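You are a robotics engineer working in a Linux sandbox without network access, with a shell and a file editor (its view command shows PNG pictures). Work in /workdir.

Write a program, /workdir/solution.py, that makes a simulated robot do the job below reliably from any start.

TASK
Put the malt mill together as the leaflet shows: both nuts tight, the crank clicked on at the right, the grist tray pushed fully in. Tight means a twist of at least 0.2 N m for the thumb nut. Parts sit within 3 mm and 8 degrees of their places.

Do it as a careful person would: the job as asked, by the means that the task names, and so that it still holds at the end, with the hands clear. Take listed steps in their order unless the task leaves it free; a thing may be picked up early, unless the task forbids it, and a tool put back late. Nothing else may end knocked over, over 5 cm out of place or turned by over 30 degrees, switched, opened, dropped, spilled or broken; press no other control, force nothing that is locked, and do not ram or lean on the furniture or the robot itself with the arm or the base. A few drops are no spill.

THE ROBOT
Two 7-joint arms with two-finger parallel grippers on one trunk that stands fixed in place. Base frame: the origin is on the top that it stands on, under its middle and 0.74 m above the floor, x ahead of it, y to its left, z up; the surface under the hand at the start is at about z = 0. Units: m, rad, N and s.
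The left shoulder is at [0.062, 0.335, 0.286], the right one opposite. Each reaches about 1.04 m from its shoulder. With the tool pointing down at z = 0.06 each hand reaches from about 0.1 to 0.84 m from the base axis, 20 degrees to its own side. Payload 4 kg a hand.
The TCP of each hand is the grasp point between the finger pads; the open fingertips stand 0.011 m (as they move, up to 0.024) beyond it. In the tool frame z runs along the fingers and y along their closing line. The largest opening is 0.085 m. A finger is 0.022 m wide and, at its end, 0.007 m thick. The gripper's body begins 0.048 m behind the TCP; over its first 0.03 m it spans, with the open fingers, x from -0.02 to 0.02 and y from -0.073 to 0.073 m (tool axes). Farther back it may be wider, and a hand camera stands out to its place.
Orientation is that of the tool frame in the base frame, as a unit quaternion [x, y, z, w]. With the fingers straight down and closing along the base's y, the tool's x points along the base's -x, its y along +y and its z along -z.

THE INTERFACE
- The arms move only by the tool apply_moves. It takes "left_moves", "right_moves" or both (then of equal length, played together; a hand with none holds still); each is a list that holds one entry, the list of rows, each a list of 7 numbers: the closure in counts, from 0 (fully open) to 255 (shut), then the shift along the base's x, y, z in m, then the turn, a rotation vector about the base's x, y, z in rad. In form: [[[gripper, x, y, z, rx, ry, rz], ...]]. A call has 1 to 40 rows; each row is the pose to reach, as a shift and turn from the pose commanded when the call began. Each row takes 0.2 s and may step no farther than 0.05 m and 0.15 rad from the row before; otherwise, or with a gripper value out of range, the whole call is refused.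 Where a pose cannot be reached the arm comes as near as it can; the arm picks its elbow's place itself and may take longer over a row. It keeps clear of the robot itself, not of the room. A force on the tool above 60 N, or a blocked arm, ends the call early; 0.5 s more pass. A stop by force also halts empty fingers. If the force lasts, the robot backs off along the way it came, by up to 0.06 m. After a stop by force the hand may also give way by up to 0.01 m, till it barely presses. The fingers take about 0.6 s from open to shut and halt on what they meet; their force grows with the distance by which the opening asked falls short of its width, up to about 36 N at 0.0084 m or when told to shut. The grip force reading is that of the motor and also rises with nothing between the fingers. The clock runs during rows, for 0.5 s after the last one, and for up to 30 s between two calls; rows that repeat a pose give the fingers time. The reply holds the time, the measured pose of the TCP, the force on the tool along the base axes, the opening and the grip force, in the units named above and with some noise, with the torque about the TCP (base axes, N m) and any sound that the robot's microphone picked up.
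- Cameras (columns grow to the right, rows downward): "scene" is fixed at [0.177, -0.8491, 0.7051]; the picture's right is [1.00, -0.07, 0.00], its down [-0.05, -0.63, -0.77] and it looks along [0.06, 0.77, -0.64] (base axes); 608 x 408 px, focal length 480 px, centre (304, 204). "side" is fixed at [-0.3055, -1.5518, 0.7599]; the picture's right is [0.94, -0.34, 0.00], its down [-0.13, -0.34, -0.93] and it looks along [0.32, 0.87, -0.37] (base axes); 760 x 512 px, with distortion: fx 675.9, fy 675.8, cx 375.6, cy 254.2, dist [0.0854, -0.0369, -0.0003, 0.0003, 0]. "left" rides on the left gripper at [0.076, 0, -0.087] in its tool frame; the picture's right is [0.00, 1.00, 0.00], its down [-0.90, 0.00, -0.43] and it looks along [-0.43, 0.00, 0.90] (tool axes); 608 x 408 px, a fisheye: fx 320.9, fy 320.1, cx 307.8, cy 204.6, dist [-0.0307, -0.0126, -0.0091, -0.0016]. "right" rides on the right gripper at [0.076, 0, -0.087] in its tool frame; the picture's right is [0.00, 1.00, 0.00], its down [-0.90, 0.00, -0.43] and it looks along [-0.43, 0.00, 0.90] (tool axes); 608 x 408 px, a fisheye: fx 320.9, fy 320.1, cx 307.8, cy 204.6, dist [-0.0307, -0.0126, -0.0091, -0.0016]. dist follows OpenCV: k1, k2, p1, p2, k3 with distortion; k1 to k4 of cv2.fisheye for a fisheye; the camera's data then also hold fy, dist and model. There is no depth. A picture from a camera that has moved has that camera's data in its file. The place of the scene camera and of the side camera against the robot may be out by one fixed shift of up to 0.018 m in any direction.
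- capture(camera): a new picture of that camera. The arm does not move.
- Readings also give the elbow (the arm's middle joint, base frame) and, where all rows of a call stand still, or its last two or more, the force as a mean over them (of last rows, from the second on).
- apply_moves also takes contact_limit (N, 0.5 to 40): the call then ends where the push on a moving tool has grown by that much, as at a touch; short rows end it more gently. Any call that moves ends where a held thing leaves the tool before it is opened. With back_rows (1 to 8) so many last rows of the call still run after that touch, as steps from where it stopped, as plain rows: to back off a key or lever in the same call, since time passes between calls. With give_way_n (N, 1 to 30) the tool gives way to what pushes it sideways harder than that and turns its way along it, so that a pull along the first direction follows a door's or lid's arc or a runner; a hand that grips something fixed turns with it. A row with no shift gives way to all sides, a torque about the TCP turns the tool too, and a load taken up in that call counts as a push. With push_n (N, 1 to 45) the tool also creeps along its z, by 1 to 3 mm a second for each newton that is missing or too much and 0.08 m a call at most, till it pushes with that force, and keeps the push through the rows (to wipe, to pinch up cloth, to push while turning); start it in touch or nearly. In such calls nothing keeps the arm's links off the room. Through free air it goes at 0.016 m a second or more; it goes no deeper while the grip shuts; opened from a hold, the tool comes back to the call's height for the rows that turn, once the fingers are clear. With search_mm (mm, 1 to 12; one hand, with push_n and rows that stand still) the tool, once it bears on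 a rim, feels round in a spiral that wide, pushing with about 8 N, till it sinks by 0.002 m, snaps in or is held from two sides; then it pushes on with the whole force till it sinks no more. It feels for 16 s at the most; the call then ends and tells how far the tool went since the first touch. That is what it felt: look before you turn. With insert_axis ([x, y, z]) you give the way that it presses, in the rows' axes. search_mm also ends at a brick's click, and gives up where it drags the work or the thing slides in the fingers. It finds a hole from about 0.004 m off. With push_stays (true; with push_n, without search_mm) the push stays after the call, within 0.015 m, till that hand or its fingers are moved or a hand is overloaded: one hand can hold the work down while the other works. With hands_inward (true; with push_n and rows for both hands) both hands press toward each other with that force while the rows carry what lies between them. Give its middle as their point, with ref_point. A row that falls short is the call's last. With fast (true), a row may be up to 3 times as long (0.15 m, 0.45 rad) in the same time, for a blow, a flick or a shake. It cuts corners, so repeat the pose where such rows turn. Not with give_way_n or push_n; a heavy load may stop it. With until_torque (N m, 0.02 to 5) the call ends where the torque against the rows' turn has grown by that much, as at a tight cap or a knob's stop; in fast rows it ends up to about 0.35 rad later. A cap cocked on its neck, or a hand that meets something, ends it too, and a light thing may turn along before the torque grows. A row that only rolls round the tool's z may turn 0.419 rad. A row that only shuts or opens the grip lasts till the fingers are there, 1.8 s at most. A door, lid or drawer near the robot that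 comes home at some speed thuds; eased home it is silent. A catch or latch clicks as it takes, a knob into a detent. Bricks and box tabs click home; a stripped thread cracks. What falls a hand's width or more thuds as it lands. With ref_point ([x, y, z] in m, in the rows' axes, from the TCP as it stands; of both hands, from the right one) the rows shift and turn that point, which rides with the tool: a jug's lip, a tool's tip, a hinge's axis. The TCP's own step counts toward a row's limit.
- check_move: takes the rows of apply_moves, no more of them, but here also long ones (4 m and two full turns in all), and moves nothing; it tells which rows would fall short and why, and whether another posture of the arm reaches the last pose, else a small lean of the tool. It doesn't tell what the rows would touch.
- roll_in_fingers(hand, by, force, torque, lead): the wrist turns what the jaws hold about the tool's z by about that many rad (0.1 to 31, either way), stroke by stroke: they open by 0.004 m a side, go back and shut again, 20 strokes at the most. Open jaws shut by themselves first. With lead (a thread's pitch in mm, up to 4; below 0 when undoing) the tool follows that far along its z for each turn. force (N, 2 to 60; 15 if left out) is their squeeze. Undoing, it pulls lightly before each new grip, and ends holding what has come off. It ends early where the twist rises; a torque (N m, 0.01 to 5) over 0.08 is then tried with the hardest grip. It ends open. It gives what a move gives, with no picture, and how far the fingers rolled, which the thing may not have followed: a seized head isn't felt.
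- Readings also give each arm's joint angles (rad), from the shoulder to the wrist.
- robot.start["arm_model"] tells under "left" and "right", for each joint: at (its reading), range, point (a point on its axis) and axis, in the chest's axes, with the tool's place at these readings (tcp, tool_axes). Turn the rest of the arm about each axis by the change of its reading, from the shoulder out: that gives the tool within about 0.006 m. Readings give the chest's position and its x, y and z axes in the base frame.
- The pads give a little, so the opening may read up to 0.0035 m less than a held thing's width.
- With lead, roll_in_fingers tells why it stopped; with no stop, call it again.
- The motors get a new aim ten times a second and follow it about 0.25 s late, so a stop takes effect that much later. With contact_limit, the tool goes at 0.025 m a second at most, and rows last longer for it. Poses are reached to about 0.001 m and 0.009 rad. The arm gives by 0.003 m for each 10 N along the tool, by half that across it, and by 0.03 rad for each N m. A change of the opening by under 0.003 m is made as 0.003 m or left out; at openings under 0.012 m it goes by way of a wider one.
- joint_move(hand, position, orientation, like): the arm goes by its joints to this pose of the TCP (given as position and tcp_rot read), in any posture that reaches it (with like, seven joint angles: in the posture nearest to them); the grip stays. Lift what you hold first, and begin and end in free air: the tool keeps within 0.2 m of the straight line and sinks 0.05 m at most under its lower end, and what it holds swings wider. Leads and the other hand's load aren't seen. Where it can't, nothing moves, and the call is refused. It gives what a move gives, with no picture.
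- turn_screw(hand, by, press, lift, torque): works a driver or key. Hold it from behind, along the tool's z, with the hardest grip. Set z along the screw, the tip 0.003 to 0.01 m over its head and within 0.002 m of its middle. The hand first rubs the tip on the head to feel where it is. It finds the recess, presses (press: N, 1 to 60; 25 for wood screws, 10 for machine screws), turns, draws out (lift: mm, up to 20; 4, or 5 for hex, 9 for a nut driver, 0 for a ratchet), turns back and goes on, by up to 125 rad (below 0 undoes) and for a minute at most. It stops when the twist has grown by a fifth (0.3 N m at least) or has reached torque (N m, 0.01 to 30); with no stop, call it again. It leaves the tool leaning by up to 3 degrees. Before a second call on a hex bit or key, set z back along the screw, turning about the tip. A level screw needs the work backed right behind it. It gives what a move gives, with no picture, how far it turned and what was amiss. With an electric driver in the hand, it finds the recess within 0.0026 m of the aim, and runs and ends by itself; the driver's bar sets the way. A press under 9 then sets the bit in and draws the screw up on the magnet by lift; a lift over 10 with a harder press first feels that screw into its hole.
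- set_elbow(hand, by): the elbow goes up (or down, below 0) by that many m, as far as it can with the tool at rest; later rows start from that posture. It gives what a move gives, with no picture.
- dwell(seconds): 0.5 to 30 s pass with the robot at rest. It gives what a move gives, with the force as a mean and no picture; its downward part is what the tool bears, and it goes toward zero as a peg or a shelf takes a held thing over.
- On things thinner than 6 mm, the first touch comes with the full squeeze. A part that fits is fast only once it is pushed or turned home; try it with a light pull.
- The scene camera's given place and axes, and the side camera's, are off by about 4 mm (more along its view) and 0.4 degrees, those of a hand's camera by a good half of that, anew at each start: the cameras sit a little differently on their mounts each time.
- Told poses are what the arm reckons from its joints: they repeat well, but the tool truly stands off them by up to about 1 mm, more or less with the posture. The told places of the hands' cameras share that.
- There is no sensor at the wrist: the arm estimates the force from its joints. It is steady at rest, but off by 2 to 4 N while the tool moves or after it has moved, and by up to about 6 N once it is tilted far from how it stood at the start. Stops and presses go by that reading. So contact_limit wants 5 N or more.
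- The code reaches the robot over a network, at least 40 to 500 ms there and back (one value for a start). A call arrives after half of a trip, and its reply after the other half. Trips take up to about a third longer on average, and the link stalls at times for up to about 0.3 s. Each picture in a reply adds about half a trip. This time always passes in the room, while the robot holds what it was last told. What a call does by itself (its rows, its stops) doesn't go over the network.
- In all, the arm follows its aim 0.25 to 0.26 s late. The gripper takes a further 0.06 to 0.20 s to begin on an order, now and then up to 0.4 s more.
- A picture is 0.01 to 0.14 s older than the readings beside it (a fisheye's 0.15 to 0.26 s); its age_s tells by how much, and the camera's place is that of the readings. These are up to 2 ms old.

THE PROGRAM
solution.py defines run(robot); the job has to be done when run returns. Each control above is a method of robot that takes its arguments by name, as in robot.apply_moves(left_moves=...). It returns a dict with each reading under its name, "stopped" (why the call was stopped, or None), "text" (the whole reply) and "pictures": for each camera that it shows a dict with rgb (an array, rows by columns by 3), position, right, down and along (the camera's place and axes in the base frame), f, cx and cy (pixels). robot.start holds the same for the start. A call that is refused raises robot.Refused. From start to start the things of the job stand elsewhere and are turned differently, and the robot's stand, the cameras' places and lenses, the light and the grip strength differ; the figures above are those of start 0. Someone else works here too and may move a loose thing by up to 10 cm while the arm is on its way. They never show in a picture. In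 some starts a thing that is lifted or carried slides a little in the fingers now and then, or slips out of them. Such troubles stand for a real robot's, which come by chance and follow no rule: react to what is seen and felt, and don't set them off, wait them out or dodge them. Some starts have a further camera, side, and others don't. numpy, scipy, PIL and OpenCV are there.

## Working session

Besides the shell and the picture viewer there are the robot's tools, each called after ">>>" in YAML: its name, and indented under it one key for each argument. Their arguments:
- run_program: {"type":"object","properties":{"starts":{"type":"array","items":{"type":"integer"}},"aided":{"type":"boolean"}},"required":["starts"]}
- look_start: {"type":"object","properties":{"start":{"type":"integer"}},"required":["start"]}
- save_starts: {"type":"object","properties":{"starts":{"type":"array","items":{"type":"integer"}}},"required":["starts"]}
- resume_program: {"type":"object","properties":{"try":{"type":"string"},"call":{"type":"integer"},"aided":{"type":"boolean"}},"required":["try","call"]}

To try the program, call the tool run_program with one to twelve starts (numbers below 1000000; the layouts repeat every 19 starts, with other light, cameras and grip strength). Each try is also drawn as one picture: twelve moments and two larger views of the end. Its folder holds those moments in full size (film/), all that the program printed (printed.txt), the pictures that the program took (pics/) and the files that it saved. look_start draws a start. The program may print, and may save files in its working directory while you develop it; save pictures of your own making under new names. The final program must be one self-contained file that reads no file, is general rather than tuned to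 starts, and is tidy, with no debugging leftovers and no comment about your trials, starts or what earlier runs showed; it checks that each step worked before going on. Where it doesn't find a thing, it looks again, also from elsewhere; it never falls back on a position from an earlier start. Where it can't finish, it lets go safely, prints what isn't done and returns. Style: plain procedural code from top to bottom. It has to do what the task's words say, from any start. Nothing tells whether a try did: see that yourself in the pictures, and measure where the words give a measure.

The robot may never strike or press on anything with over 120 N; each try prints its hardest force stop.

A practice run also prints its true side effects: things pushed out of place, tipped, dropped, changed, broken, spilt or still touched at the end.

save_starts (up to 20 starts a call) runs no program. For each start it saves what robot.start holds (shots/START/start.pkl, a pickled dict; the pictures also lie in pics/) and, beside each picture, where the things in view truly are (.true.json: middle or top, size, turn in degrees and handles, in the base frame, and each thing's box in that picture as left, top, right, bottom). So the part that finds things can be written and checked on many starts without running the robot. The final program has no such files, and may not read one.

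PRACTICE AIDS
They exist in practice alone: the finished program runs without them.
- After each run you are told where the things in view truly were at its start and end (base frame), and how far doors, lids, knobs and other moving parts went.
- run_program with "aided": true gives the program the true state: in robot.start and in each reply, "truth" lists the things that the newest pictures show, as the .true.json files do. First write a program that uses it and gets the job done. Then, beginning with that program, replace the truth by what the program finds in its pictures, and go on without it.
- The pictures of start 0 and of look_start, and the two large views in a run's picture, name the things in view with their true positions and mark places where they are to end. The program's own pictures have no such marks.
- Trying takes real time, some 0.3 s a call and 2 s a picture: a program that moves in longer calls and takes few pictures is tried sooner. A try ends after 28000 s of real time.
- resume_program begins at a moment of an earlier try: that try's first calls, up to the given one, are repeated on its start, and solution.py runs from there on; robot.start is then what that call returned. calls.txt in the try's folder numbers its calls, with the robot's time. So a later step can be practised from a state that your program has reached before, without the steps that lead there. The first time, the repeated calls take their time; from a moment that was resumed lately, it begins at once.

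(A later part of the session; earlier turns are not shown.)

```bash
cd /workdir; wc -l src/*.py; cat src/a_geo.py src/b_mot.py
```

```text
  214 src/a_geo.py
  203 src/b_mot.py
  220 src/c_vis.py
   75 src/d_plan.py
  120 src/e_find.py
  285 src/f_job.py
 1117 total
"""Put the malt mill together in the order of its leaflet.

The hand cameras find each part by fitting its shape to the edges in their pictures. For every part a hand and a grasp
are chosen that reach it and its seat without touching anything else. Each part is looked at before it is taken, in the
fingers, and on its seat. Shapes are written in mm; everything else is in m, rad and N.
"""
from functools import lru_cache
from itertools import product

import cv2
import numpy as np
from scipy.spatial import ConvexHull
from scipy.spatial.transform import Rotation

MM = 0.001
PI = np.pi
CELL = 0.0025
OPEN = 0.0853
SIDE = {"left": 1, "right": -1}
DOWN = np.diag([-1.0, 1.0, -1.0, 1.0])

state = {}      # the robot, its latest readings and what its fingers were told
things = {}     # name -> pose in the base frame; a name begins with the kind of its shape


class Stuck(Exception):
    """A step cannot be done as things stand."""


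# ---------------------------------------------------------------- poses

def pose(at=(0, 0, 0), turn=(0, 0, 0)):
    T = np.eye(4)
    T[:3, :3] = Rotation.from_rotvec(turn).as_matrix()
    T[:3, 3] = at
    return T


def flat(x, y, z=0.0, yaw=0.0):
    return pose((x, y, z), (0, 0, yaw))


def aim(at, yaw=0.0, pitch=0.0, roll=0.0):
    """A tool pose. With no angles it points down and has its camera toward the robot; pitch points it ahead."""
    return flat(*at, yaw) @ pose(turn=(0, -pitch, 0)) @ pose(turn=(roll, 0, 0)) @ DOWN


def raised(T, by):
    return flat(0, 0, by) @ T


def inv(T):
    back = np.eye(4)
    back[:3, :3] = T[:3, :3].T
    back[:3, 3] = -T[:3, :3].T @ T[:3, 3]
    return back


def apply(T, points):
    return np.asarray(points) @ T[:3, :3].T + T[:3, 3]


def turn_of(T):
    return Rotation.from_matrix(T[:3, :3]).as_rotvec()


def distance(A, B):
    return np.linalg.norm(A[:3, 3] - B[:3, 3])


def wrap(angle):
    return (angle + PI) % (2 * PI) - PI


# ---------------------------------------------------------------- shapes, as sets of convex solids

def box(x0, x1, y0, y1, z0, z1):
    return np.array(list(product((x0, x1), (y0, y1), (z0, z1)))) * MM


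def circle(axis, u, v, w, radius, sides=12):
    a = np.arange(sides) * 2 * PI / sides
    points = np.stack([u + radius * np.cos(a), v + radius * np.sin(a), np.full(sides, w)], 1) * MM
    return points if axis == "z" else points[:, [0, 2, 1]]


def rod(axis, u, v, *profile, sides=24):
    """A turned solid along y or z; the profile lists (place on the axis, radius)."""
    return np.vstack([circle(axis, u, v, w, radius, sides) for w, radius in profile])


def walls(low, high, thick):
    """Four walls from one rectangle (half x, half y, z) to another."""
    return [np.array([(s * (x - d), k * y, z) if along_y else (k * x, s * (y - d), z)
                      for (x, y, z), d, k in product((low, high), (0, thick), (1, -1))]) * MM
            for s, along_y in product((1, -1), (True, False))]


def with_mirror(solids):
    return solids + [solid * [1, -1, 1] for solid in solids]


def fingertip(width):
    """How far the fingertips stand beyond the TCP at this opening."""
    return np.sqrt(0.057 ** 2 - (width / 2 - 0.006) ** 2) - 0.0327


def fingers(width, x):
    """The fingers, their links and the palm in the tool frame; links and palm reach x mm from the closing plane."""
    h, t = width / MM / 2, fingertip(width) / MM
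    finger = np.vstack([box(-8, 8, h, h + 7, t - 37, t), box(-11, 11, h, h + 7, t - 37, t - 3),
                        box(-11, 11, h, h + 13, t - 37, t - 7)])
    links = np.vstack([box(-x, x, h, h + 14, t - 45, t - 35), box(-x, x, h, h + 33, t - 50, t - 45),
                       box(-x, x, 10, 66 + h / 4, -90, -70)])
    return with_mirror([finger, links]) + [box(-x, x, -43, 43, -100, -44)]


WRIST = [rod("z", 0, 0, (-96, 47), (-360, 51), sides=12), box(-60, 0, -22, 22, -120, -78),
         box(40, 104, -29, 29, -125, -78), box(0, 88, -49, 49, -170, -131)]

# kind -> (solids, rims of holes). The frame's origin lies on the table under the middle of the roller.
SHAPES = {
    "frame": ([box(-48, 57.5, -65.5, 65.5, 0, 4), box(46, 52, -31, 31, 4, 59)] + with_mirror([
        box(-38, 52, 31, 48.8, 4, 68), box(-38, 17.6, 31, 48.8, 68, 85.5), box(-38, -6.4, 31, 48.8, 85.5, 98),
        box(6.4, 17.6, 31, 48.8, 85.5, 98), box(17.6, 24.4, 36, 48.8, 68, 98), box(24.4, 52, 31, 48.8, 68, 98),
        rod("z", -21, 40, (98, 2.9), (126.3, 2.9), (127.5, 1.9), sides=16),
        rod("z", 21, 40, (98, 3), (118.2, 3), (122.2, 1.6), sides=16)]),
        with_mirror([circle("z", x, 58, 4.5, 3) for x in (-38, 48)])),
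    "roller": ([rod("y", 0, 0, (-30, 15), (-28, 17), (28, 17), (30, 15)), rod("y", 0, 0, (-55.6, 6), (51, 6)),
                rod("y", 0, 0, (-73.4, 3.4), (-71.4, 4.9), (-55.6, 4.9))], []),
    "plate": ([box(-2.7, 2.7, -35.6, 35.6, 0, 29.5), box(-2.7, 2.7, -20, 20, 29.5, 55.6)], []),
    "cap": ([box(-30.9, 30.9, -8.9, 8.9, 0, 11.9)], [circle("z", x, 0, 11.9, 3.4) for x in (-21, 21)]),
    "nut": ([rod("z", 0, 0, (0, 12.5), (14, 12.5))], [circle("z", 0, 0, 14, 3.3)]),
    "hopper": (walls((45, 61.9, 62), (45, 61.9, 83.9), 2) + walls((15, 30, 4.6), (45, 61.9, 62), 2)
               + with_mirror([box(-18, 18, 28, 48.5, 0, 4.6), box(-30, 30, 53, 60, 62, 64)])
               + [box(13, 18, -28, 28, 0, 4.6), box(-18, -13, -28, 28, 0, 4.6)],
               with_mirror([circle("z", 0, 40, 4.6, 3.3)])),
    "guard": ([box(35, 41, -58, 58, 0, 3), box(-41, -35, -58, 58, 0, 3), box(-35, 35, -12.3, 12.3, 0, 3),
               rod("z", 0, 0, (3, 7.9), (26.7, 7.9), (27.7, 6.9))]
              + with_mirror([box(-35, 35, y0, y1, 0, 3) for y0, y1 in ((21.7, 27.4), (36.8, 42.5), (52, 58))]), []),
    "crank": ([rod("y", 0, 0, (0, 10.9), (-21.8, 10.9)), box(0, 67.5, -13.5, -20.5, -8.5, 8.5),
               rod("y", 60, 0, (-20.5, 8.2), (-25.5, 10.7), (-57.5, 10.7), (-62.5, 7.7))], [circle("y", 0, 0, 0, 5)]),
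    "tray": (walls((45, 29.2, 0), (45, 29.2, 40), 2.5) + [box(-45, 45, -29.2, 29.2, 0, 2.5),
                                                         box(-69.5, -45, -3.9, 3.9, 11, 34.5)], []),
    "cradle": ([box(-26, 26, -40, 40, 0, 4)], []),
    "rack": ([box(-14, 14, -43.5, 43.5, 0, 15)], []),
    "leaflet": ([np.vstack([box(0, 193, -210, 210, 0, 0), box(167, 175, -210, 210, 265, 265)])], []),
    "wall": ([box(340, 500, -900, 900, 0, 600), box(270, 500, -900, 900, 290, 345)], []),
    "trunk": (with_mirror([rod("z", 62, 335, (0, 52), (240, 52), sides=12),
                           rod("z", 62, 335, (240, 75), (450, 75), sides=12)])
              + [rod("z", 0, 0, (0, 50), (150, 50), sides=12)], []),
}


def kind_of(name):
    return name.split()[0]


def build(solids, rims=(), step=0.003):
    """Points along the outer edges of a shape, each with its direction and its two faces, and the solids' planes."""
    hulls = [ConvexHull(solid) for solid in solids]
    planes = [np.unique(hull.equations.round(7), axis=0) for hull in hulls]
    edges = [(a, b, np.zeros(3), np.zeros(3)) for rim in rims for a, b in zip(rim, np.roll(rim, 1, 0))]
    for hull in hulls:
        normals = hull.equations[:, :3]
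        edges += [(*hull.points[np.delete(hull.simplices[i], k)], normals[i], normals[j])
                  for (i, k), j in np.ndenumerate(hull.neighbors) if i < j and normals[i] @ normals[j] < 0.9999]
    samples = []
    for a, b, one, other in edges:
        length = np.linalg.norm(b - a)
        count = max(1, round(length / step))
        samples += [(a + (b - a) * (i + 0.5) / count, (b - a) / length, one, other) for i in range(count)]
    points, along, one, other = np.array(samples).transpose(1, 0, 2)
    sharp = (one * other).sum(1) < 0.9
    u = np.cross(along, [0.31, 0.53, 0.79])
    u /= np.linalg.norm(u, axis=1, keepdims=True)
    a = np.arange(24)[:, None] * PI / 12
    around = points[:, None] + 0.2 * MM * (np.cos(a) * u[:, None] + np.sin(a) * np.cross(along, u)[:, None])
    buried = np.any([(around @ p[:, :3].T + p[:, 3] < 1e-6).all(2) for p in planes], 0).sum(1)
    keep = (buried < 22) & ((abs(buried - 12) > 1) | ~sharp | ~one.any(1))
    corners = np.vstack([*solids, *(solid.mean(0) for solid in solids)])
    return {"points": points[keep], "along": along[keep], "one": one[keep], "other": other[keep], "sharp": sharp[keep],
            "planes": planes, "skin": np.vstack([corners, points[keep]]), "low": corners.min(0), "high": corners.max(0)}


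@lru_cache(None)
def shape(kind):
    return build(*SHAPES[kind], step={"wall": 0.012, "trunk": 0.02, "leaflet": 0.008}.get(kind, 0.003))


@lru_cache(None)
def hand_shape(width_mm):
    return build(fingers(width_mm * MM, 23) + WRIST, step=0.008)


@lru_cache(None)
def finger_shape(width_mm):
    return build(fingers(width_mm * MM, 10), step=0.05)


def gap(one, A, other, B, far=0.04):
    """About how far two shapes at these poses are apart, up to far; below 0 where they overlap."""
    least = far
    for body, T, points in ((other, inv(B) @ A, one["skin"]), (one, inv(A) @ B, other["skin"])):
        points = apply(T, points)
        points = points[((points > body["low"] - far) & (points < body["high"] + far)).all(1)]
        if len(points):
            least = min(least, *((points @ p[:, :3].T + p[:, 3]).max(1).min() for p in body["planes"]))
    return least


def clearance(body, T, but=()):
    """The gap from a shape at this pose to the nearest thing."""
    return min(gap(body, T, shape(kind_of(name)), at) for name, at in things.items() if name not in but)


# ---------------------------------------------------------------- moving

def call(control, **arguments):
    reply = getattr(state["robot"], control)(**arguments)
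    state["readings"].update(reply)
    return reply


def reading(hand, name):
    return state["readings"][f"{hand}_{name}"]


def tool(hand):
    return pose(reading(hand, "position"), Rotation.from_quat(reading(hand, "tcp_rot")).as_rotvec())


def shoulder(hand):
    return np.array([0.062, 0.335 * SIDE[hand], 0.286])


def wrist(hand, T):
    """The wrist's centre as seen from the shoulder."""
    return T[:3, 3] - 0.31 * T[:3, 2] - shoulder(hand)


def polar(hand, T, twist=0.0):
    """A tool pose as the wrist's bearing, radius and height, the last joint's twist, and the tool's lean.

    Of the twists that are whole turns apart, the one nearest to the given one is taken."""
    x, y, z = wrist(hand, T)
    q = Rotation.from_matrix((T @ DOWN)[:3, :3]).as_quat()
    bearing, yaw = np.arctan2(y, x), 2 * np.arctan2(q[2], q[3])
    lean = turn_of(T @ DOWN @ flat(0, 0, 0, -yaw))
    return np.array([bearing, np.hypot(x, y), z, twist + wrap(PI - SIDE[hand] * (yaw - bearing) - twist), *lean[:2]])


def from_polar(hand, bearing, radius, z, twist, lean_x, lean_y):
    T = pose(turn=(lean_x, lean_y, 0)) @ aim((0, 0, 0), bearing + SIDE[hand] * (PI - twist))
    T[:3, 3] = shoulder(hand) + [radius * np.cos(bearing), radius * np.sin(bearing), z] + 0.31 * T[:3, 2]
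    return T


def in_reach(hand, T):
    return 0.25 < np.linalg.norm(wrist(hand, T)) < 0.722


def strain(hand, T):
    """0 for an easy pose, more toward the ends of the arm's reach and of its twist, infinite beyond them."""
    twist, stretch = abs(polar(hand, T)[3]), np.linalg.norm(wrist(hand, T))
    if not in_reach(hand, T) or twist > 2.95:
        return np.inf
    return max(0, twist - 2.5) + 8 * max(0, 0.31 - stretch, stretch - 0.66)


def fractions(steps):
    """Shares of a way that takes so many full steps, beginning and ending gently."""
    if steps <= 1:
        return np.ones(1)
    speeds = np.r_[0.35, 0.7, np.ones(max(0, int(np.ceil(steps - 2.1)))), 0.7, 0.35]
    return np.cumsum(speeds) / speeds.sum()


def line(A, B, step=0.035):
    shift, turn = B[:3, 3] - A[:3, 3], turn_of(B @ inv(A))
    shares = fractions(max(np.linalg.norm(shift) / step, np.linalg.norm(turn) / 0.13))
    return [pose(A[:3, 3] + shift * f, turn_of(pose(turn=turn * f) @ A)) for f in shares]


def arc(hand, A, B, twist):
    """A swing about the shoulder, which keeps the last joint inside its range."""
    a, b = polar(hand, A, twist), polar(hand, B)
    coarse = [from_polar(hand, *(a + (b - a) * f)) for f in np.linspace(0, 1, 11)]
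    steps = 10 * max(max(distance(P, Q) / 0.04, np.linalg.norm(turn_of(Q @ inv(P))) / 0.135)
                     for P, Q in zip(coarse, coarse[1:]))
    return [from_polar(hand, *(a + (b - a) * f)) for f in fractions(steps)]


def rows_for(hand, poses):
    A = tool(hand)
    return [[state["closure"][hand], *(T[:3, 3] - A[:3, 3]).tolist(), *turn_of(T @ inv(A)).tolist()] for T in poses]


def play(hand, poses, **options):
    """Lead the tool through the poses; returns why it was stopped, or None."""
    while poses:
        rows = rows_for(hand, poses[:40])
        count = next((i for i, row in enumerate(rows) if np.linalg.norm(row[4:]) > 2.9), len(rows))
        stopped = call("apply_moves", **{f"{hand}_moves": [rows[:count]]}, **options)["stopped"]
        poses = poses[count:]
        if stopped or (poses and distance(tool(hand), poses[0]) > 0.049):
            return stopped or "the arm fell short"
    return None


def move(hand, T, step=0.035, **options):
    return play(hand, line(tool(hand), T, step) + [T], **options)


def settle(hand, T):
    """Go to a pose nearby, and make up for what the arm falls short."""
    for _ in range(3):
        move(hand, T, 0.02)
        if distance(tool(hand), T) < 0.4 * MM and np.linalg.norm(turn_of(T @ inv(tool(hand)))) < 0.006:
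            return


def closure_for(width):
    return float(np.clip(255 * (1 - width / OPEN), 0, 255))


def set_fingers(hand, width):
    if closure_for(width) != state["closure"][hand]:
        state["closure"][hand] = closure_for(width)
        play(hand, [tool(hand)])


def room(hand, T, load):
    """How far the hand at this pose, and its load (name, tool pose in its frame) if it has one, are from all things."""
    if not in_reach(hand, T):
        return -1.0
    but = load[:1] if load else ()
    own = clearance(hand_shape(round(reading(hand, "width") / 0.01) * 10), T, but)
    return min(own, clearance(shape(kind_of(load[0])), T @ inv(load[1]), but)) if load else own


def route(hand, A, B, load=None, twist=0.0):
    """Poses that lead up from A, across at a height that is clear of everything, and down to B; or None."""
    lowest = 0.11 + (A[2, 3] - apply(A @ inv(load[1]), shape(kind_of(load[0]))["skin"])[:, 2].min() if load else 0.02)
    rises = [0.0, 0.04, 0.08, 0.13, 0.19, 0.26, 0.34]
    ends = [[(raised(T, by), room(hand, raised(T, by), load)) for by in rises if T[2, 3] + by < 0.45] for T in (A, B)]
    for margin in (0.015, 0.005):
        ups, downs = ([T for T, free in end if free > margin and T[2, 3] > lowest] for end in ends)
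        for up, down in sorted(product(ups, downs), key=lambda pair: pair[0][2, 3] ** 2 + pair[1][2, 3] ** 2):
            across = arc(hand, up, down, twist)
            if all(room(hand, T, load) > margin for T in across):
                return (line(A, up) if distance(A, up) else []) + across + (line(down, B) if distance(down, B) else [])
    return None


def feasible(hand, poses):
    """Whether the arm, as it stands now, can follow these poses."""
    rows = np.array(rows_for(hand, poses[::-max(3, int(np.ceil(len(poses) / 39)))][::-1]))
    for before, row in zip(rows, rows[1:]):
        angle = np.linalg.norm(row[4:]) + 1e-9
        row[4:] = min((row[4:] * (1 + k * 2 * PI / angle) for k in (-1, 0, 1)),
                      key=lambda turn: np.linalg.norm(turn - before[4:]))
    try:
        return "every row is in reach" in state["robot"].check_move(**{f"{hand}_moves": [rows.tolist()]})["text"]
    except state["robot"].Refused:
        return False


def twist_now(hand):
    """The last joint's twist, with that of the forearm counted in."""
    joints = reading(hand, "joint angles")
    return joints[6] + wrap(2 * joints[4]) / 2 * abs(np.cos(joints[5]))


def check_hold(hand):
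    """Make sure that the fingers still hold their load, and note where it is."""
    load = state["load"]
    things[load["name"]] = tool(hand) @ inv(load["tool"])
    if reading(hand, "width") < load["width"] / 2:
        state["load"] = None
        raise Stuck("it slipped out of the fingers")


def travel(hand, T):
    """Go to a pose over everything that stands in the way."""
    load = state["load"] and (state["load"]["name"], state["load"]["tool"])
    poses = route(hand, tool(hand), T, load, twist_now(hand))
    if poses is None:
        raise Stuck(f"the {hand} hand has no clear way")
    stopped = play(hand, poses + [T])
    if load:
        check_hold(hand)
    if stopped:
        raise Stuck(f"the {hand} hand was stopped on its way ({stopped})")


def by_joints(hand, T):
    """Go to a pose high above the table by the joints, into the posture with the elbow up."""
    bearing, _, _, twist = polar(hand, T)[:4]
    call("joint_move", hand=hand, position=T[:3, 3].tolist(),
         orientation=Rotation.from_matrix(T[:3, :3]).as_quat().tolist(),
         like=[-SIDE[hand] * bearing, 0.1, 0.0, 1.55, 0.0, 1.5, twist])


def park(hand):
    """Take the hand out to its own side."""
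    T = from_polar(hand, 0.95 * SIDE[hand], 0.33, 0.40, 0.5, 0, 0)
    if distance(tool(hand), T) > 0.01:
        travel(hand, T)
        by_joints(hand, T)


def use(hand):
    """Make room for this hand to work."""
    if state["busy"] != hand:
        park("left" if hand == "right" else "right")
        state["busy"] = hand
```

```bash
cd /workdir; cat src/c_vis.py src/d_plan.py src/e_find.py
```

```text
# ---------------------------------------------------------------- seeing

def look(hand):
    """A new picture of a hand's camera, with the hand as it stands."""
    view = dict(state["robot"].capture(camera=hand)["pictures"][hand])
    axes = Rotation.from_matrix(np.stack([view["right"], view["down"], view["along"]], 1))
    view.update(hand=hand, told=pose(view["position"], axes.as_rotvec()), tool=tool(hand),
                width=round(reading(hand, "width") / MM))
    view["image"] = cv2.GaussianBlur(view["rgb"].astype(np.float32), (0, 0), 0.6)
    return view


def camera(view):
    return view["told"] @ state["mount"][view["hand"]]


def project(view, points):
    """Pixels of points in the frame of a fisheye camera."""
    radius = np.hypot(points[..., 0], points[..., 1]) + 1e-12
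    angle = np.minimum(np.arctan2(radius, points[..., 2]), 1.3)
    scale = angle * np.polyval([*view["dist"][3::-1], 1.0], angle ** 2) / radius
    return np.stack([view["cx"] + view["f"] * scale * points[..., 0],
                     view["cy"] + view["fy"] * scale * points[..., 1]], -1)


def in_picture(view, pixels):
    height, width = view["rgb"].shape[:2]
    return (((pixels > 4) & (pixels < [width - 5, height - 5])).all(-1)
            & (np.hypot(pixels[..., 0] - view["cx"], pixels[..., 1] - view["cy"]) < 312))


def hidden(points, eye, planes):
    """Which points have one of these solids between them and the eye."""
    behind = np.zeros(len(points), bool)
    for p in planes:
        height, slope = points @ p[:, :3].T + p[:, 3] + 0.15 * MM, (eye - points) @ p[:, :3].T
        crossing = -height / np.where(abs(slope) < 1e-12, 1e-12, slope)
        behind |= np.where(slope < 0, crossing, 0).max(1).clip(0) < np.where(slope >= 0, crossing, 1).min(1).clip(None, 1)
    return behind


def outline(body, eye):
    """The edge points that a shape shows to an eye at this place in its frame."""
    sight = eye - body["points"]
    grazing = ((sight * body["one"]).sum(1) > 0) != ((sight * body["other"]).sum(1) > 0)
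    index = np.flatnonzero(body["sharp"] | grazing)
    return index[~hidden(body["points"][index], eye, body["planes"])]


def in_front(view, name=None):
    """What may hide the named thing in a view, as (shape, pose): the hand's own fingers and the other things."""
    return [(finger_shape(view["width"]), view["tool"])] + [
        (shape(kind_of(other)), T) for other, T in things.items() if other not in (name, "wall")]


def visible(view, name, T):
    """The edge points of a thing at this pose that the view should show."""
    body, eye = shape(kind_of(name)), camera(view)
    index = outline(body, (inv(T) @ eye)[:3, 3])
    index = index[in_picture(view, project(view, apply(inv(eye) @ T, body["points"][index])))]
    for other, at in in_front(view, name):
        index = index[~hidden(apply(inv(at) @ T, body["points"][index]), (inv(at) @ eye)[:3, 3], other["planes"])]
    return index


def nearest_edges(view, points, along, reach, slack):
    """For points on lines in the camera's frame: the picture's edge within reach pixels, its normal and its weight.

    With slack, all points together are first slid by up to that many pixels to where they meet the most edges."""
    pixels = project(view, points)
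    tangent = project(view, points + 1e-4 * along) - pixels
    tangent /= np.linalg.norm(tangent, axis=1, keepdims=True) + 1e-12
    normal = tangent[:, ::-1] * [1, -1]
    offsets = np.arange(-reach - slack - 1, reach + slack + 1.01, 0.5)
    profile = 0
    for aside in (-2, 0, 2):
        at = (pixels[:, None] + offsets[:, None] * normal[:, None] + aside * tangent[:, None]).astype(np.float32)
        profile += cv2.remap(view["image"], at[..., 0], at[..., 1], cv2.INTER_CUBIC, borderMode=cv2.BORDER_REPLICATE) / 3
    slope = np.linalg.norm(profile[:, 2:] - profile[:, :-2], axis=2)
    before, here, after, offsets = slope[:, :-2], slope[:, 1:-1], slope[:, 2:], offsets[2:-2]
    weight = ((here >= before) & (here > after) & (here > 2.5)) * here / (here + 10)
    each, middle = np.arange(len(points)), np.zeros(len(points))
    if slack:
        slides = np.array([d for d in product(range(-slack, slack + 1), repeat=2) if np.hypot(*d) <= slack])
        smeared = cv2.GaussianBlur(weight ** 2, (13, 1), 2.0)
        met = smeared[each, (2 * (slides @ normal.T - offsets[0])).round().astype(int)].sum(1)
        middle = normal @ slides[(met * (1 - 0.2 * (slides ** 2).sum(1) / slack ** 2)).argmax()]
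    off = offsets - middle[:, None]
    weight *= abs(off) <= reach
    best = (weight * np.exp(-0.5 * (off / (0.6 * reach)) ** 2)).argmax(1)
    before, here, after, weight = (a[each, best] for a in (before, here, after, weight))
    shift = offsets[best] + 0.25 * (before - after) / np.minimum(before - 2 * here + after, -1e-6)
    return pixels + np.where(weight > 0, shift, 0)[:, None] * normal, normal, weight


def adjust(name, views, placed, spread, slack):
    """Tune unknowns, each about spread from 0, till the thing's edges lie on those of the views.

    placed(x, i) gives its pose for view i. Returns x and how well the edges are backed by the pictures (0 to 1)."""
    body, spread = shape(kind_of(name)), np.array(spread)
    x = np.zeros(len(spread))
    for count, reach in enumerate((6, 5, 4, 3, 2)):
        if count in (0, 2):
            seen = [visible(view, name, placed(x, i)) for i, view in enumerate(views)]
        if sum(map(len, seen)) < 12:
            return x, 0.0
        misses, slopes, weights = [], [], []
        for i, (view, index) in enumerate(zip(views, seen)):
            if len(index):
                to_camera = [inv(camera(view)) @ placed(x + dx, i) for dx in np.eye(len(x) + 1, len(x), -1) * 1e-5]
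                points = np.array([apply(T, body["points"][index]) for T in to_camera])
                found, normal, weight = nearest_edges(view, points[0], body["along"][index] @ to_camera[0][:3, :3].T,
                                                      reach, 0 if count else slack)
                miss = ((project(view, points) - found) * normal).sum(-1)
                misses.append(miss[0])
                slopes.append((miss[1:] - miss[0]).T / 1e-5)
                weights.append(weight)
        miss, slope, weight = map(np.concatenate, (misses, slopes, weights))
        trust = weight
        for _ in range(6):
            step = -np.linalg.solve(slope.T @ (slope * trust[:, None]) + np.diag(spread ** -2),
                                    slope.T @ (trust * miss) + x / spread ** 2)
            trust = weight / (1 + ((miss + slope @ step) / (0.25 * reach)) ** 2)
        x = x + step
    return x, float(np.mean(weight * np.exp(-0.5 * ((miss + slope @ step) / 0.7) ** 2)))


def fit(name, views, T, spread, slack=0, axes=None):
    """The pose near T that fits the views best, and its backing.

    spread tells how far it may shift (m) along and turn (rad) about the given axes, else the base's through T."""
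    axes = pose(T[:3, 3]) if axes is None else axes
    free = np.flatnonzero(spread)

    def placed(x, _=0):
        change = np.zeros(6)
        change[free] = x
        return axes @ pose(change[:3], change[3:]) @ inv(axes) @ T

    x, backing = adjust(name, views, placed, np.array(spread)[free], slack)
    return placed(x), backing


def calibrate(hand, views):
    """Work out from views of the frame how the camera sits on this hand, and where the frame is."""
    def mill(x):
        return things["frame"] @ flat(*x[6:10])

    def placed(x, i):
        told = views[i]["told"]
        eye = pose(x[10 + 3 * i:13 + 3 * i]) @ told @ state["mount"][hand] @ pose(x[:3], x[3:6])
        return camera(views[i]) @ inv(eye) @ mill(x)

    spread = [3 * MM] * 3 + [0.005] * 3 + [5 * MM, 5 * MM, 0.1 * MM, 0.02] + [0.05 * MM] * 3 * len(views)
    x, backing = adjust("frame", views, placed, spread, 28)
    state["mount"][hand] = state["mount"][hand] @ pose(x[:3], x[3:6])
    things["frame"] = mill(x)
    return backing


def unhidden(view, name):
    """A mask of the pixels that are not taken up by the fingers or by the big things other than the named one."""
    mask = in_picture(view, np.stack(np.indices(view["rgb"].shape[:2])[::-1], -1)).astype(np.uint8)
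    big = [(SHAPES[other][0], things[other]) for other in ("frame", "leaflet", "trunk") if other in things and other != name]
    for solids, T in [(fingers(view["width"] * MM, 13), view["tool"])] + big:
        for solid in solids:
            corners = solid[::len(solid) // 16 + 1]
            points = np.vstack([corners[:, None] * f + corners * (1 - f) for f in (0, 0.25, 0.5)]).reshape(-1, 3)
            pixels = project(view, apply(inv(camera(view)) @ T, points))
            cv2.fillConvexPoly(mask, cv2.convexHull(pixels.astype(np.int32)), 0)
    return mask


def edge_map(views, masks, xs, ys, z):
    """The edges that the views agree on in the plane at this height: their strength times exp(2i their direction)."""
    grid = np.stack([*np.meshgrid(xs, ys, indexing="ij"), np.full((len(xs), len(ys)), z)], -1)
    total, count = 0, 0.4
    for view, mask in zip(views, masks):
        points = apply(inv(camera(view)), grid).astype(np.float32)
        at = project(view, points).astype(np.float32)
        blur = np.clip(0.4 * CELL * view["f"] / max(camera(view)[2, 3] - z, 0.1), 0.5, 3)
        image = cv2.remap(cv2.GaussianBlur(view["image"], (0, 0), blur), at[..., 0], at[..., 1], cv2.INTER_LINEAR)
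        seen = cv2.erode(cv2.remap(mask, at[..., 0], at[..., 1], cv2.INTER_NEAREST), np.ones((3, 3))).astype(np.float32)
        image = np.log(image + 25)
        edges = ((cv2.Sobel(image, -1, 1, 0) - 1j * cv2.Sobel(image, -1, 0, 1)) ** 2).mean(2)
        total, count = total + seen * edges / (abs(edges) + 0.02), count + seen
    total = (total / count).astype(np.complex64)
    return cv2.GaussianBlur(np.stack([total.real, total.imag]).transpose(1, 2, 0).copy(), (0, 0), 0.6)


def candidates(name, rest, views, area, yaws, count):
    """Poses in the area (x from, to, y from, to) at which the thing, lying as rest, matches the views' edges best."""
    body = shape(kind_of(name))
    index = outline(body, apply(inv(rest), (0, 0, 2.0)))
    points, along = apply(rest, body["points"][index]), body["along"][index] @ rest[:3, :3].T
    keep = np.flatnonzero(abs(along[:, 2]) < 0.3)
    keep = np.random.default_rng(0).permutation(keep)[:120]
    points, direction = points[keep], np.arctan2(along[keep, 1], along[keep, 0])
    rim = int(np.hypot(points[:, 0], points[:, 1]).max() / CELL) + 2
    xs, ys = (np.arange(low - rim * CELL, high + rim * CELL, CELL) for low, high in (area[:2], area[2:]))
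    masks = [unhidden(view, name) for view in views]
    levels = (points[:, 2] / 0.007).round()
    maps = {level: edge_map(views, masks, xs, ys, points[levels == level, 2].mean()) for level in set(levels)}
    nx, ny = len(xs) - 2 * rim, len(ys) - 2 * rim
    best, best_yaw = np.full((nx, ny), -1.0, np.float32), np.zeros((nx, ny))
    for yaw in yaws:
        cells = (apply(flat(0, 0, 0, yaw), points)[:, :2] / CELL).round().astype(int) + rim
        score = 0
        for (i, j), level, angle in zip(cells, levels, 2 * (direction + yaw)):
            score += maps[level][i:i + nx, j:j + ny] @ np.float32([np.cos(angle), np.sin(angle)])
        best_yaw[score > best] = yaw
        best = np.maximum(best, score)
    found = []
    for _ in range(count):
        i, j = np.unravel_index(best.argmax(), best.shape)
        found.append((flat(xs[i + rim], ys[j + rim], 0, best_yaw[i, j]) @ rest, best[i, j] / len(points)))
        best[max(0, i - 5):i + 6, max(0, j - 5):j + 6] = -1
    return found


# ---------------------------------------------------------------- choosing a hand and a grasp

def grasp(at, yaw, width, spare, beyond, pitch=0.0, roll=0.0, cost=0.0):
    """A way to hold a part: the fingers close on this width at a point of it, their tips reaching beyond that point.

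    They come and go spare wider than the part. Lengths in mm."""
    T = aim(np.array(at) * MM, yaw, pitch, roll) @ flat(0, 0, beyond * MM - fingertip(width * MM))
    return {"tool": T, "width": width * MM, "open": round(width + spare), "cost": cost + abs(pitch) + abs(roll)}


def grasps(kind):
    """The ways to hold a part, in its own frame."""
    quarter, half, around = (PI / 2, -PI / 2), (0, PI), np.arange(12) * PI / 6
    leans = (0, 0.2, -0.2, 0.4, -0.4, 0.6, -0.6)
    if kind == "roller":
        return [grasp((0, 0, 0), yaw, 34, 20, 9, pitch) for yaw, pitch in product(quarter, leans[:5])]
    if kind == "plate":
        return [grasp((0, 0, 50), yaw, 40, 18, 8, pitch) for yaw, pitch in product(half, leans)]
    if kind == "cap":
        return ([grasp((0, 0, 9), yaw, 62, 14, 6.8 - 4 * abs(pitch), pitch) for yaw, pitch in product(quarter, leans)]
                + [grasp((0, 0, 9), yaw, 18, 18, 6.8 - 4 * abs(pitch), pitch, cost=1) for yaw, pitch in product(half, leans)])
    if kind == "nut":
        return [grasp((0, 0, 9), yaw, 25, 18, 6.5 - 4 * abs(pitch), pitch) for yaw, pitch in product(around, leans)]
    if kind == "hopper":
        return ([grasp((x, 0, 76), yaw, 2, 20, 10, pitch) for x, yaw, pitch in product((44, -44), quarter, leans)]
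                + [grasp((0, y, 77), yaw, 2, 20, 9, pitch, cost=0.3) for y, yaw, pitch in product((61, -61), half, leans)])
    if kind == "guard":
        return [grasp((0, 0, 20), yaw, 16, 22, 9, pitch) for yaw, pitch in product(around, leans)]
    if kind == "crank":
        return [grasp((60, -42, 0), yaw, 21.4, 18, 5.5, pitch, roll)
                for yaw, pitch, roll in product(quarter, leans, (0, 0.2, -0.2))]
    return ([grasp((-58, 0, 25), yaw, 8, 20, 11, pitch) for yaw, pitch in product(half, leans[:5])]
            + [grasp((0, 0, 30), yaw, 58.4, 18, 12, pitch, cost=0.3) for yaw, pitch in product(half, leans)]
            + [grasp((x, 0, 32), yaw, 2.5, 20, 10, pitch, cost=0.5) for x, yaw, pitch in product((44,), quarter, leans)])


def hand_fits(name, T, width_mm):
    """Whether the hand at this pose, and on its way down to it, is clear of the table and of all other things."""
    body = hand_shape(width_mm)
    return (apply(T, body["skin"])[:, 2].min() > 0.8 * MM
            and all(clearance(body, raised(T, by), [name]) > 0.8 * MM for by in (0, 0.025, 0.06)))


def choose(name, goals):
    """The easiest hand, grasp and goal for taking a part to one of these (pose, cost), or None."""
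    options, barred = [], set()
    for hand, way in product(SIDE, grasps(kind_of(name))):
        take = things[name] @ way["tool"]
        cost = way["cost"] + strain(hand, take) + strain(hand, raised(take, 0.06)) + 0.05 * (hand != state["busy"])
        if cost < np.inf and take[2, 2] < -0.6:
            options += [(cost + strain(hand, goal @ way["tool"]) + extra, hand, way, goal) for goal, extra in goals]
    for cost, hand, way, goal in sorted(options, key=lambda option: option[0]):
        take, put = things[name] @ way["tool"], goal @ way["tool"]
        if cost == np.inf or (hand, id(way)) in barred or not hand_fits(name, put, round(way["width"] / MM) + 4):
            continue
        there = hand_fits(name, take, way["open"]) and route(hand, tool(hand), take, twist=twist_now(hand))
        back = there and route(hand, take, put, (name, way["tool"]))
        if back:
            use(hand)
            if feasible(hand, there + back):
                return hand, way, goal
        if not there or (back and not feasible(hand, there)):
            barred.add((hand, id(way)))
    return None


def free_spots(name):
    """Poses on the table, well away from all other things, to which a part may be shifted for a better grasp."""
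    body = shape(kind_of(name))
    spots = [(flat(x, y, -body["low"][2], yaw), abs(y) + abs(x - 0.3) + abs(yaw) / 10)
             for x, y, yaw in product((0.22, 0.3, 0.38, 0.46), np.arange(-0.24, 0.25, 0.06), (0, PI / 2, -PI / 2))]
    return [(T, cost) for T, cost in spots
            if distance(T, things[name]) > 0.06 and clearance(body, T, [name]) > 0.035]


# ---------------------------------------------------------------- finding things

LYING = [4 * MM, 4 * MM, 0, 0, 0, 0.08]
PERIOD = {"nut": 0.1, "cap": PI, "hopper": PI, "guard": PI, "plate": PI, "rack": PI}
YELLOW = {"cap": True, "nut": True, "rack": True, "plate": False, "roller": False}


def rests(kind):
    """The ways in which a part lies on the table or on its stand."""
    return [flat(0, 0, {"roller": 22.5, "plate": 4, "crank": 11}.get(kind, 0) * MM)]


def is_yellow(name, views, T):
    """Whether the top of a thing at this pose has the colour of brass, copper or wood."""
    top = apply(T, shape(kind_of(name))["points"])
    top = top[top[:, 2] > top[:, 2].max() - 3 * MM]
    colours = []
    for view in views:
        pixels = project(view, apply(inv(camera(view)), 0.7 * top + 0.3 * top.mean(0))).round().astype(int)
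        colours += [view["rgb"][v, u] / 1.0 for u, v in pixels[in_picture(view, pixels)]]
    return np.mean([red > 1.25 * blue + 10 for red, _, blue in colours] or 0) > 0.4


def find(name, views, area):
    """Note where a part lies in this area; returns whether the views show it there."""
    kind, best = kind_of(name), (0.16, None)
    things.pop(name, None)
    for rest in rests(kind):
        if kind == "plate" and "rack" in things:
            area = np.repeat(things["rack"][:2, 3], 2) + [-0.01, 0.01, -0.01, 0.01]
        for T, score in candidates(name, rest, views, area, np.arange(0, PERIOD.get(kind, 2 * PI), 0.1), 8):
            T, backing = fit(name, views, T, LYING)
            if (score * backing > best[0] and clearance(shape(kind), T, ("cradle", "rack", "trunk")) > -2 * MM
                    and (kind not in YELLOW or YELLOW[kind] == is_yellow(name, views, T))):
                best = score * backing, T
    if best[1] is not None:
        things[name] = best[1]
    return name in things


def table():
    """The part of the table that holds the mill's parts."""
    return 0.04, 0.64, things["frame"][1, 3] - 0.42, things["frame"][1, 3] + 0.45


def overview(hand, shift=0.0):
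    """Pictures from high over a hand's half of the table."""
    use(hand)
    set_fingers(hand, OPEN)
    poses = [aim((x - shift, (y - shift) * SIDE[hand], 0.36), SIDE[hand] * PI / 2)
             for x, y in ((0.34, 0.34), (0.42, 0.15), (0.25, -0.03))]
    by_joints(hand, raised(poses[0], 0.02))
    views = []
    for T in poses:
        move(hand, T)
        views.append(look(hand))
    return views


def find_mill(views):
    """Note where the frame and the leaflet behind it stand; returns whether the views show the frame."""
    fits = [fit("frame", views, T, LYING)
            for T, _ in candidates("frame", np.eye(4), views, (0.2, 0.5, -0.25, 0.25), (-0.1, 0, 0.1), 3)]
    T, backing = max(fits, key=lambda found: found[1])
    if backing < 0.3:
        return False
    things["frame"] = things["wall"] = T
    x, y = T[:2, 3]
    fits = [fit("leaflet", views, T, [0.02, 0.02, 0, 0, 0, 0.05], 14) for T, _ in candidates(
        "leaflet", np.eye(4), views, (x + 0.07, x + 0.18, y - 0.15, y + 0.15), np.linspace(-0.2, 0.2, 21), 12)]
    things["leaflet"] = max(fits, key=lambda found: found[1])[0]
    return True


def survey():
    """Find the mill and its parts, and learn how each hand's camera sits."""
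    for hand in SIDE:
        bearing, radius, _, twist = polar(hand, tool(hand), twist_now(hand))[:4]
        move(hand, from_polar(hand, bearing, min(radius, 0.36), 0.42, twist, 0, 0))
    for shift in (0.0, 0.04, -0.04):
        high = {hand: overview(hand, shift) for hand in SIDE}
        views = high["left"] + high["right"]
        if find_mill(views):
            break
    else:
        raise Stuck("the mill's frame was not found")
    for hand in ("right", "left"):
        use(hand)
        close = []
        for yaw in (0, 2.1, 4.2):
            travel(hand, things["frame"] @ flat(0, 0, 0, SIDE[hand] * yaw) @ aim((0.014, 0, 0.175)))
            close.append(look(hand))
        calibrate(hand, high[hand][1:] + close)
    for name in ("hopper", "tray", "guard", "roller", "crank", "cap 1", "cap 2", "nut 1", "nut 2", "rack", "plate"):
        find(name, views, table())
    if "roller" in things:
        things["cradle"] = raised(things["roller"], -things["roller"][2, 3])


def find_again(name):
    """Look for a part from above its last place, then over the whole table."""
    if name in things:
        x, y = things.pop(name)[:2, 3]
        hand = "left" if y > 0 else "right"
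        use(hand)
        set_fingers(hand, OPEN)
        views = []
        for dx, dy in ((-0.05, 0.07), (0.03, 0.0), (-0.05, -0.07)):
            T = aim((np.clip(x + dx, 0.22, 0.42), np.clip(y + dy, -0.36, 0.36), 0.28), SIDE[hand] * PI / 2)
            if strain(hand, T) < np.inf and room(hand, T, None) > 0.02:
                travel(hand, T)
                views.append(look(hand))
        if views and find(name, views, (x - 0.14, x + 0.14, y - 0.14, y + 0.14)):
            return
    for shift in (0.0, 0.04, -0.04):
        if find(name, [view for hand in SIDE for view in overview(hand, shift)], table()):
            return
    raise Stuck("it was not found")
```

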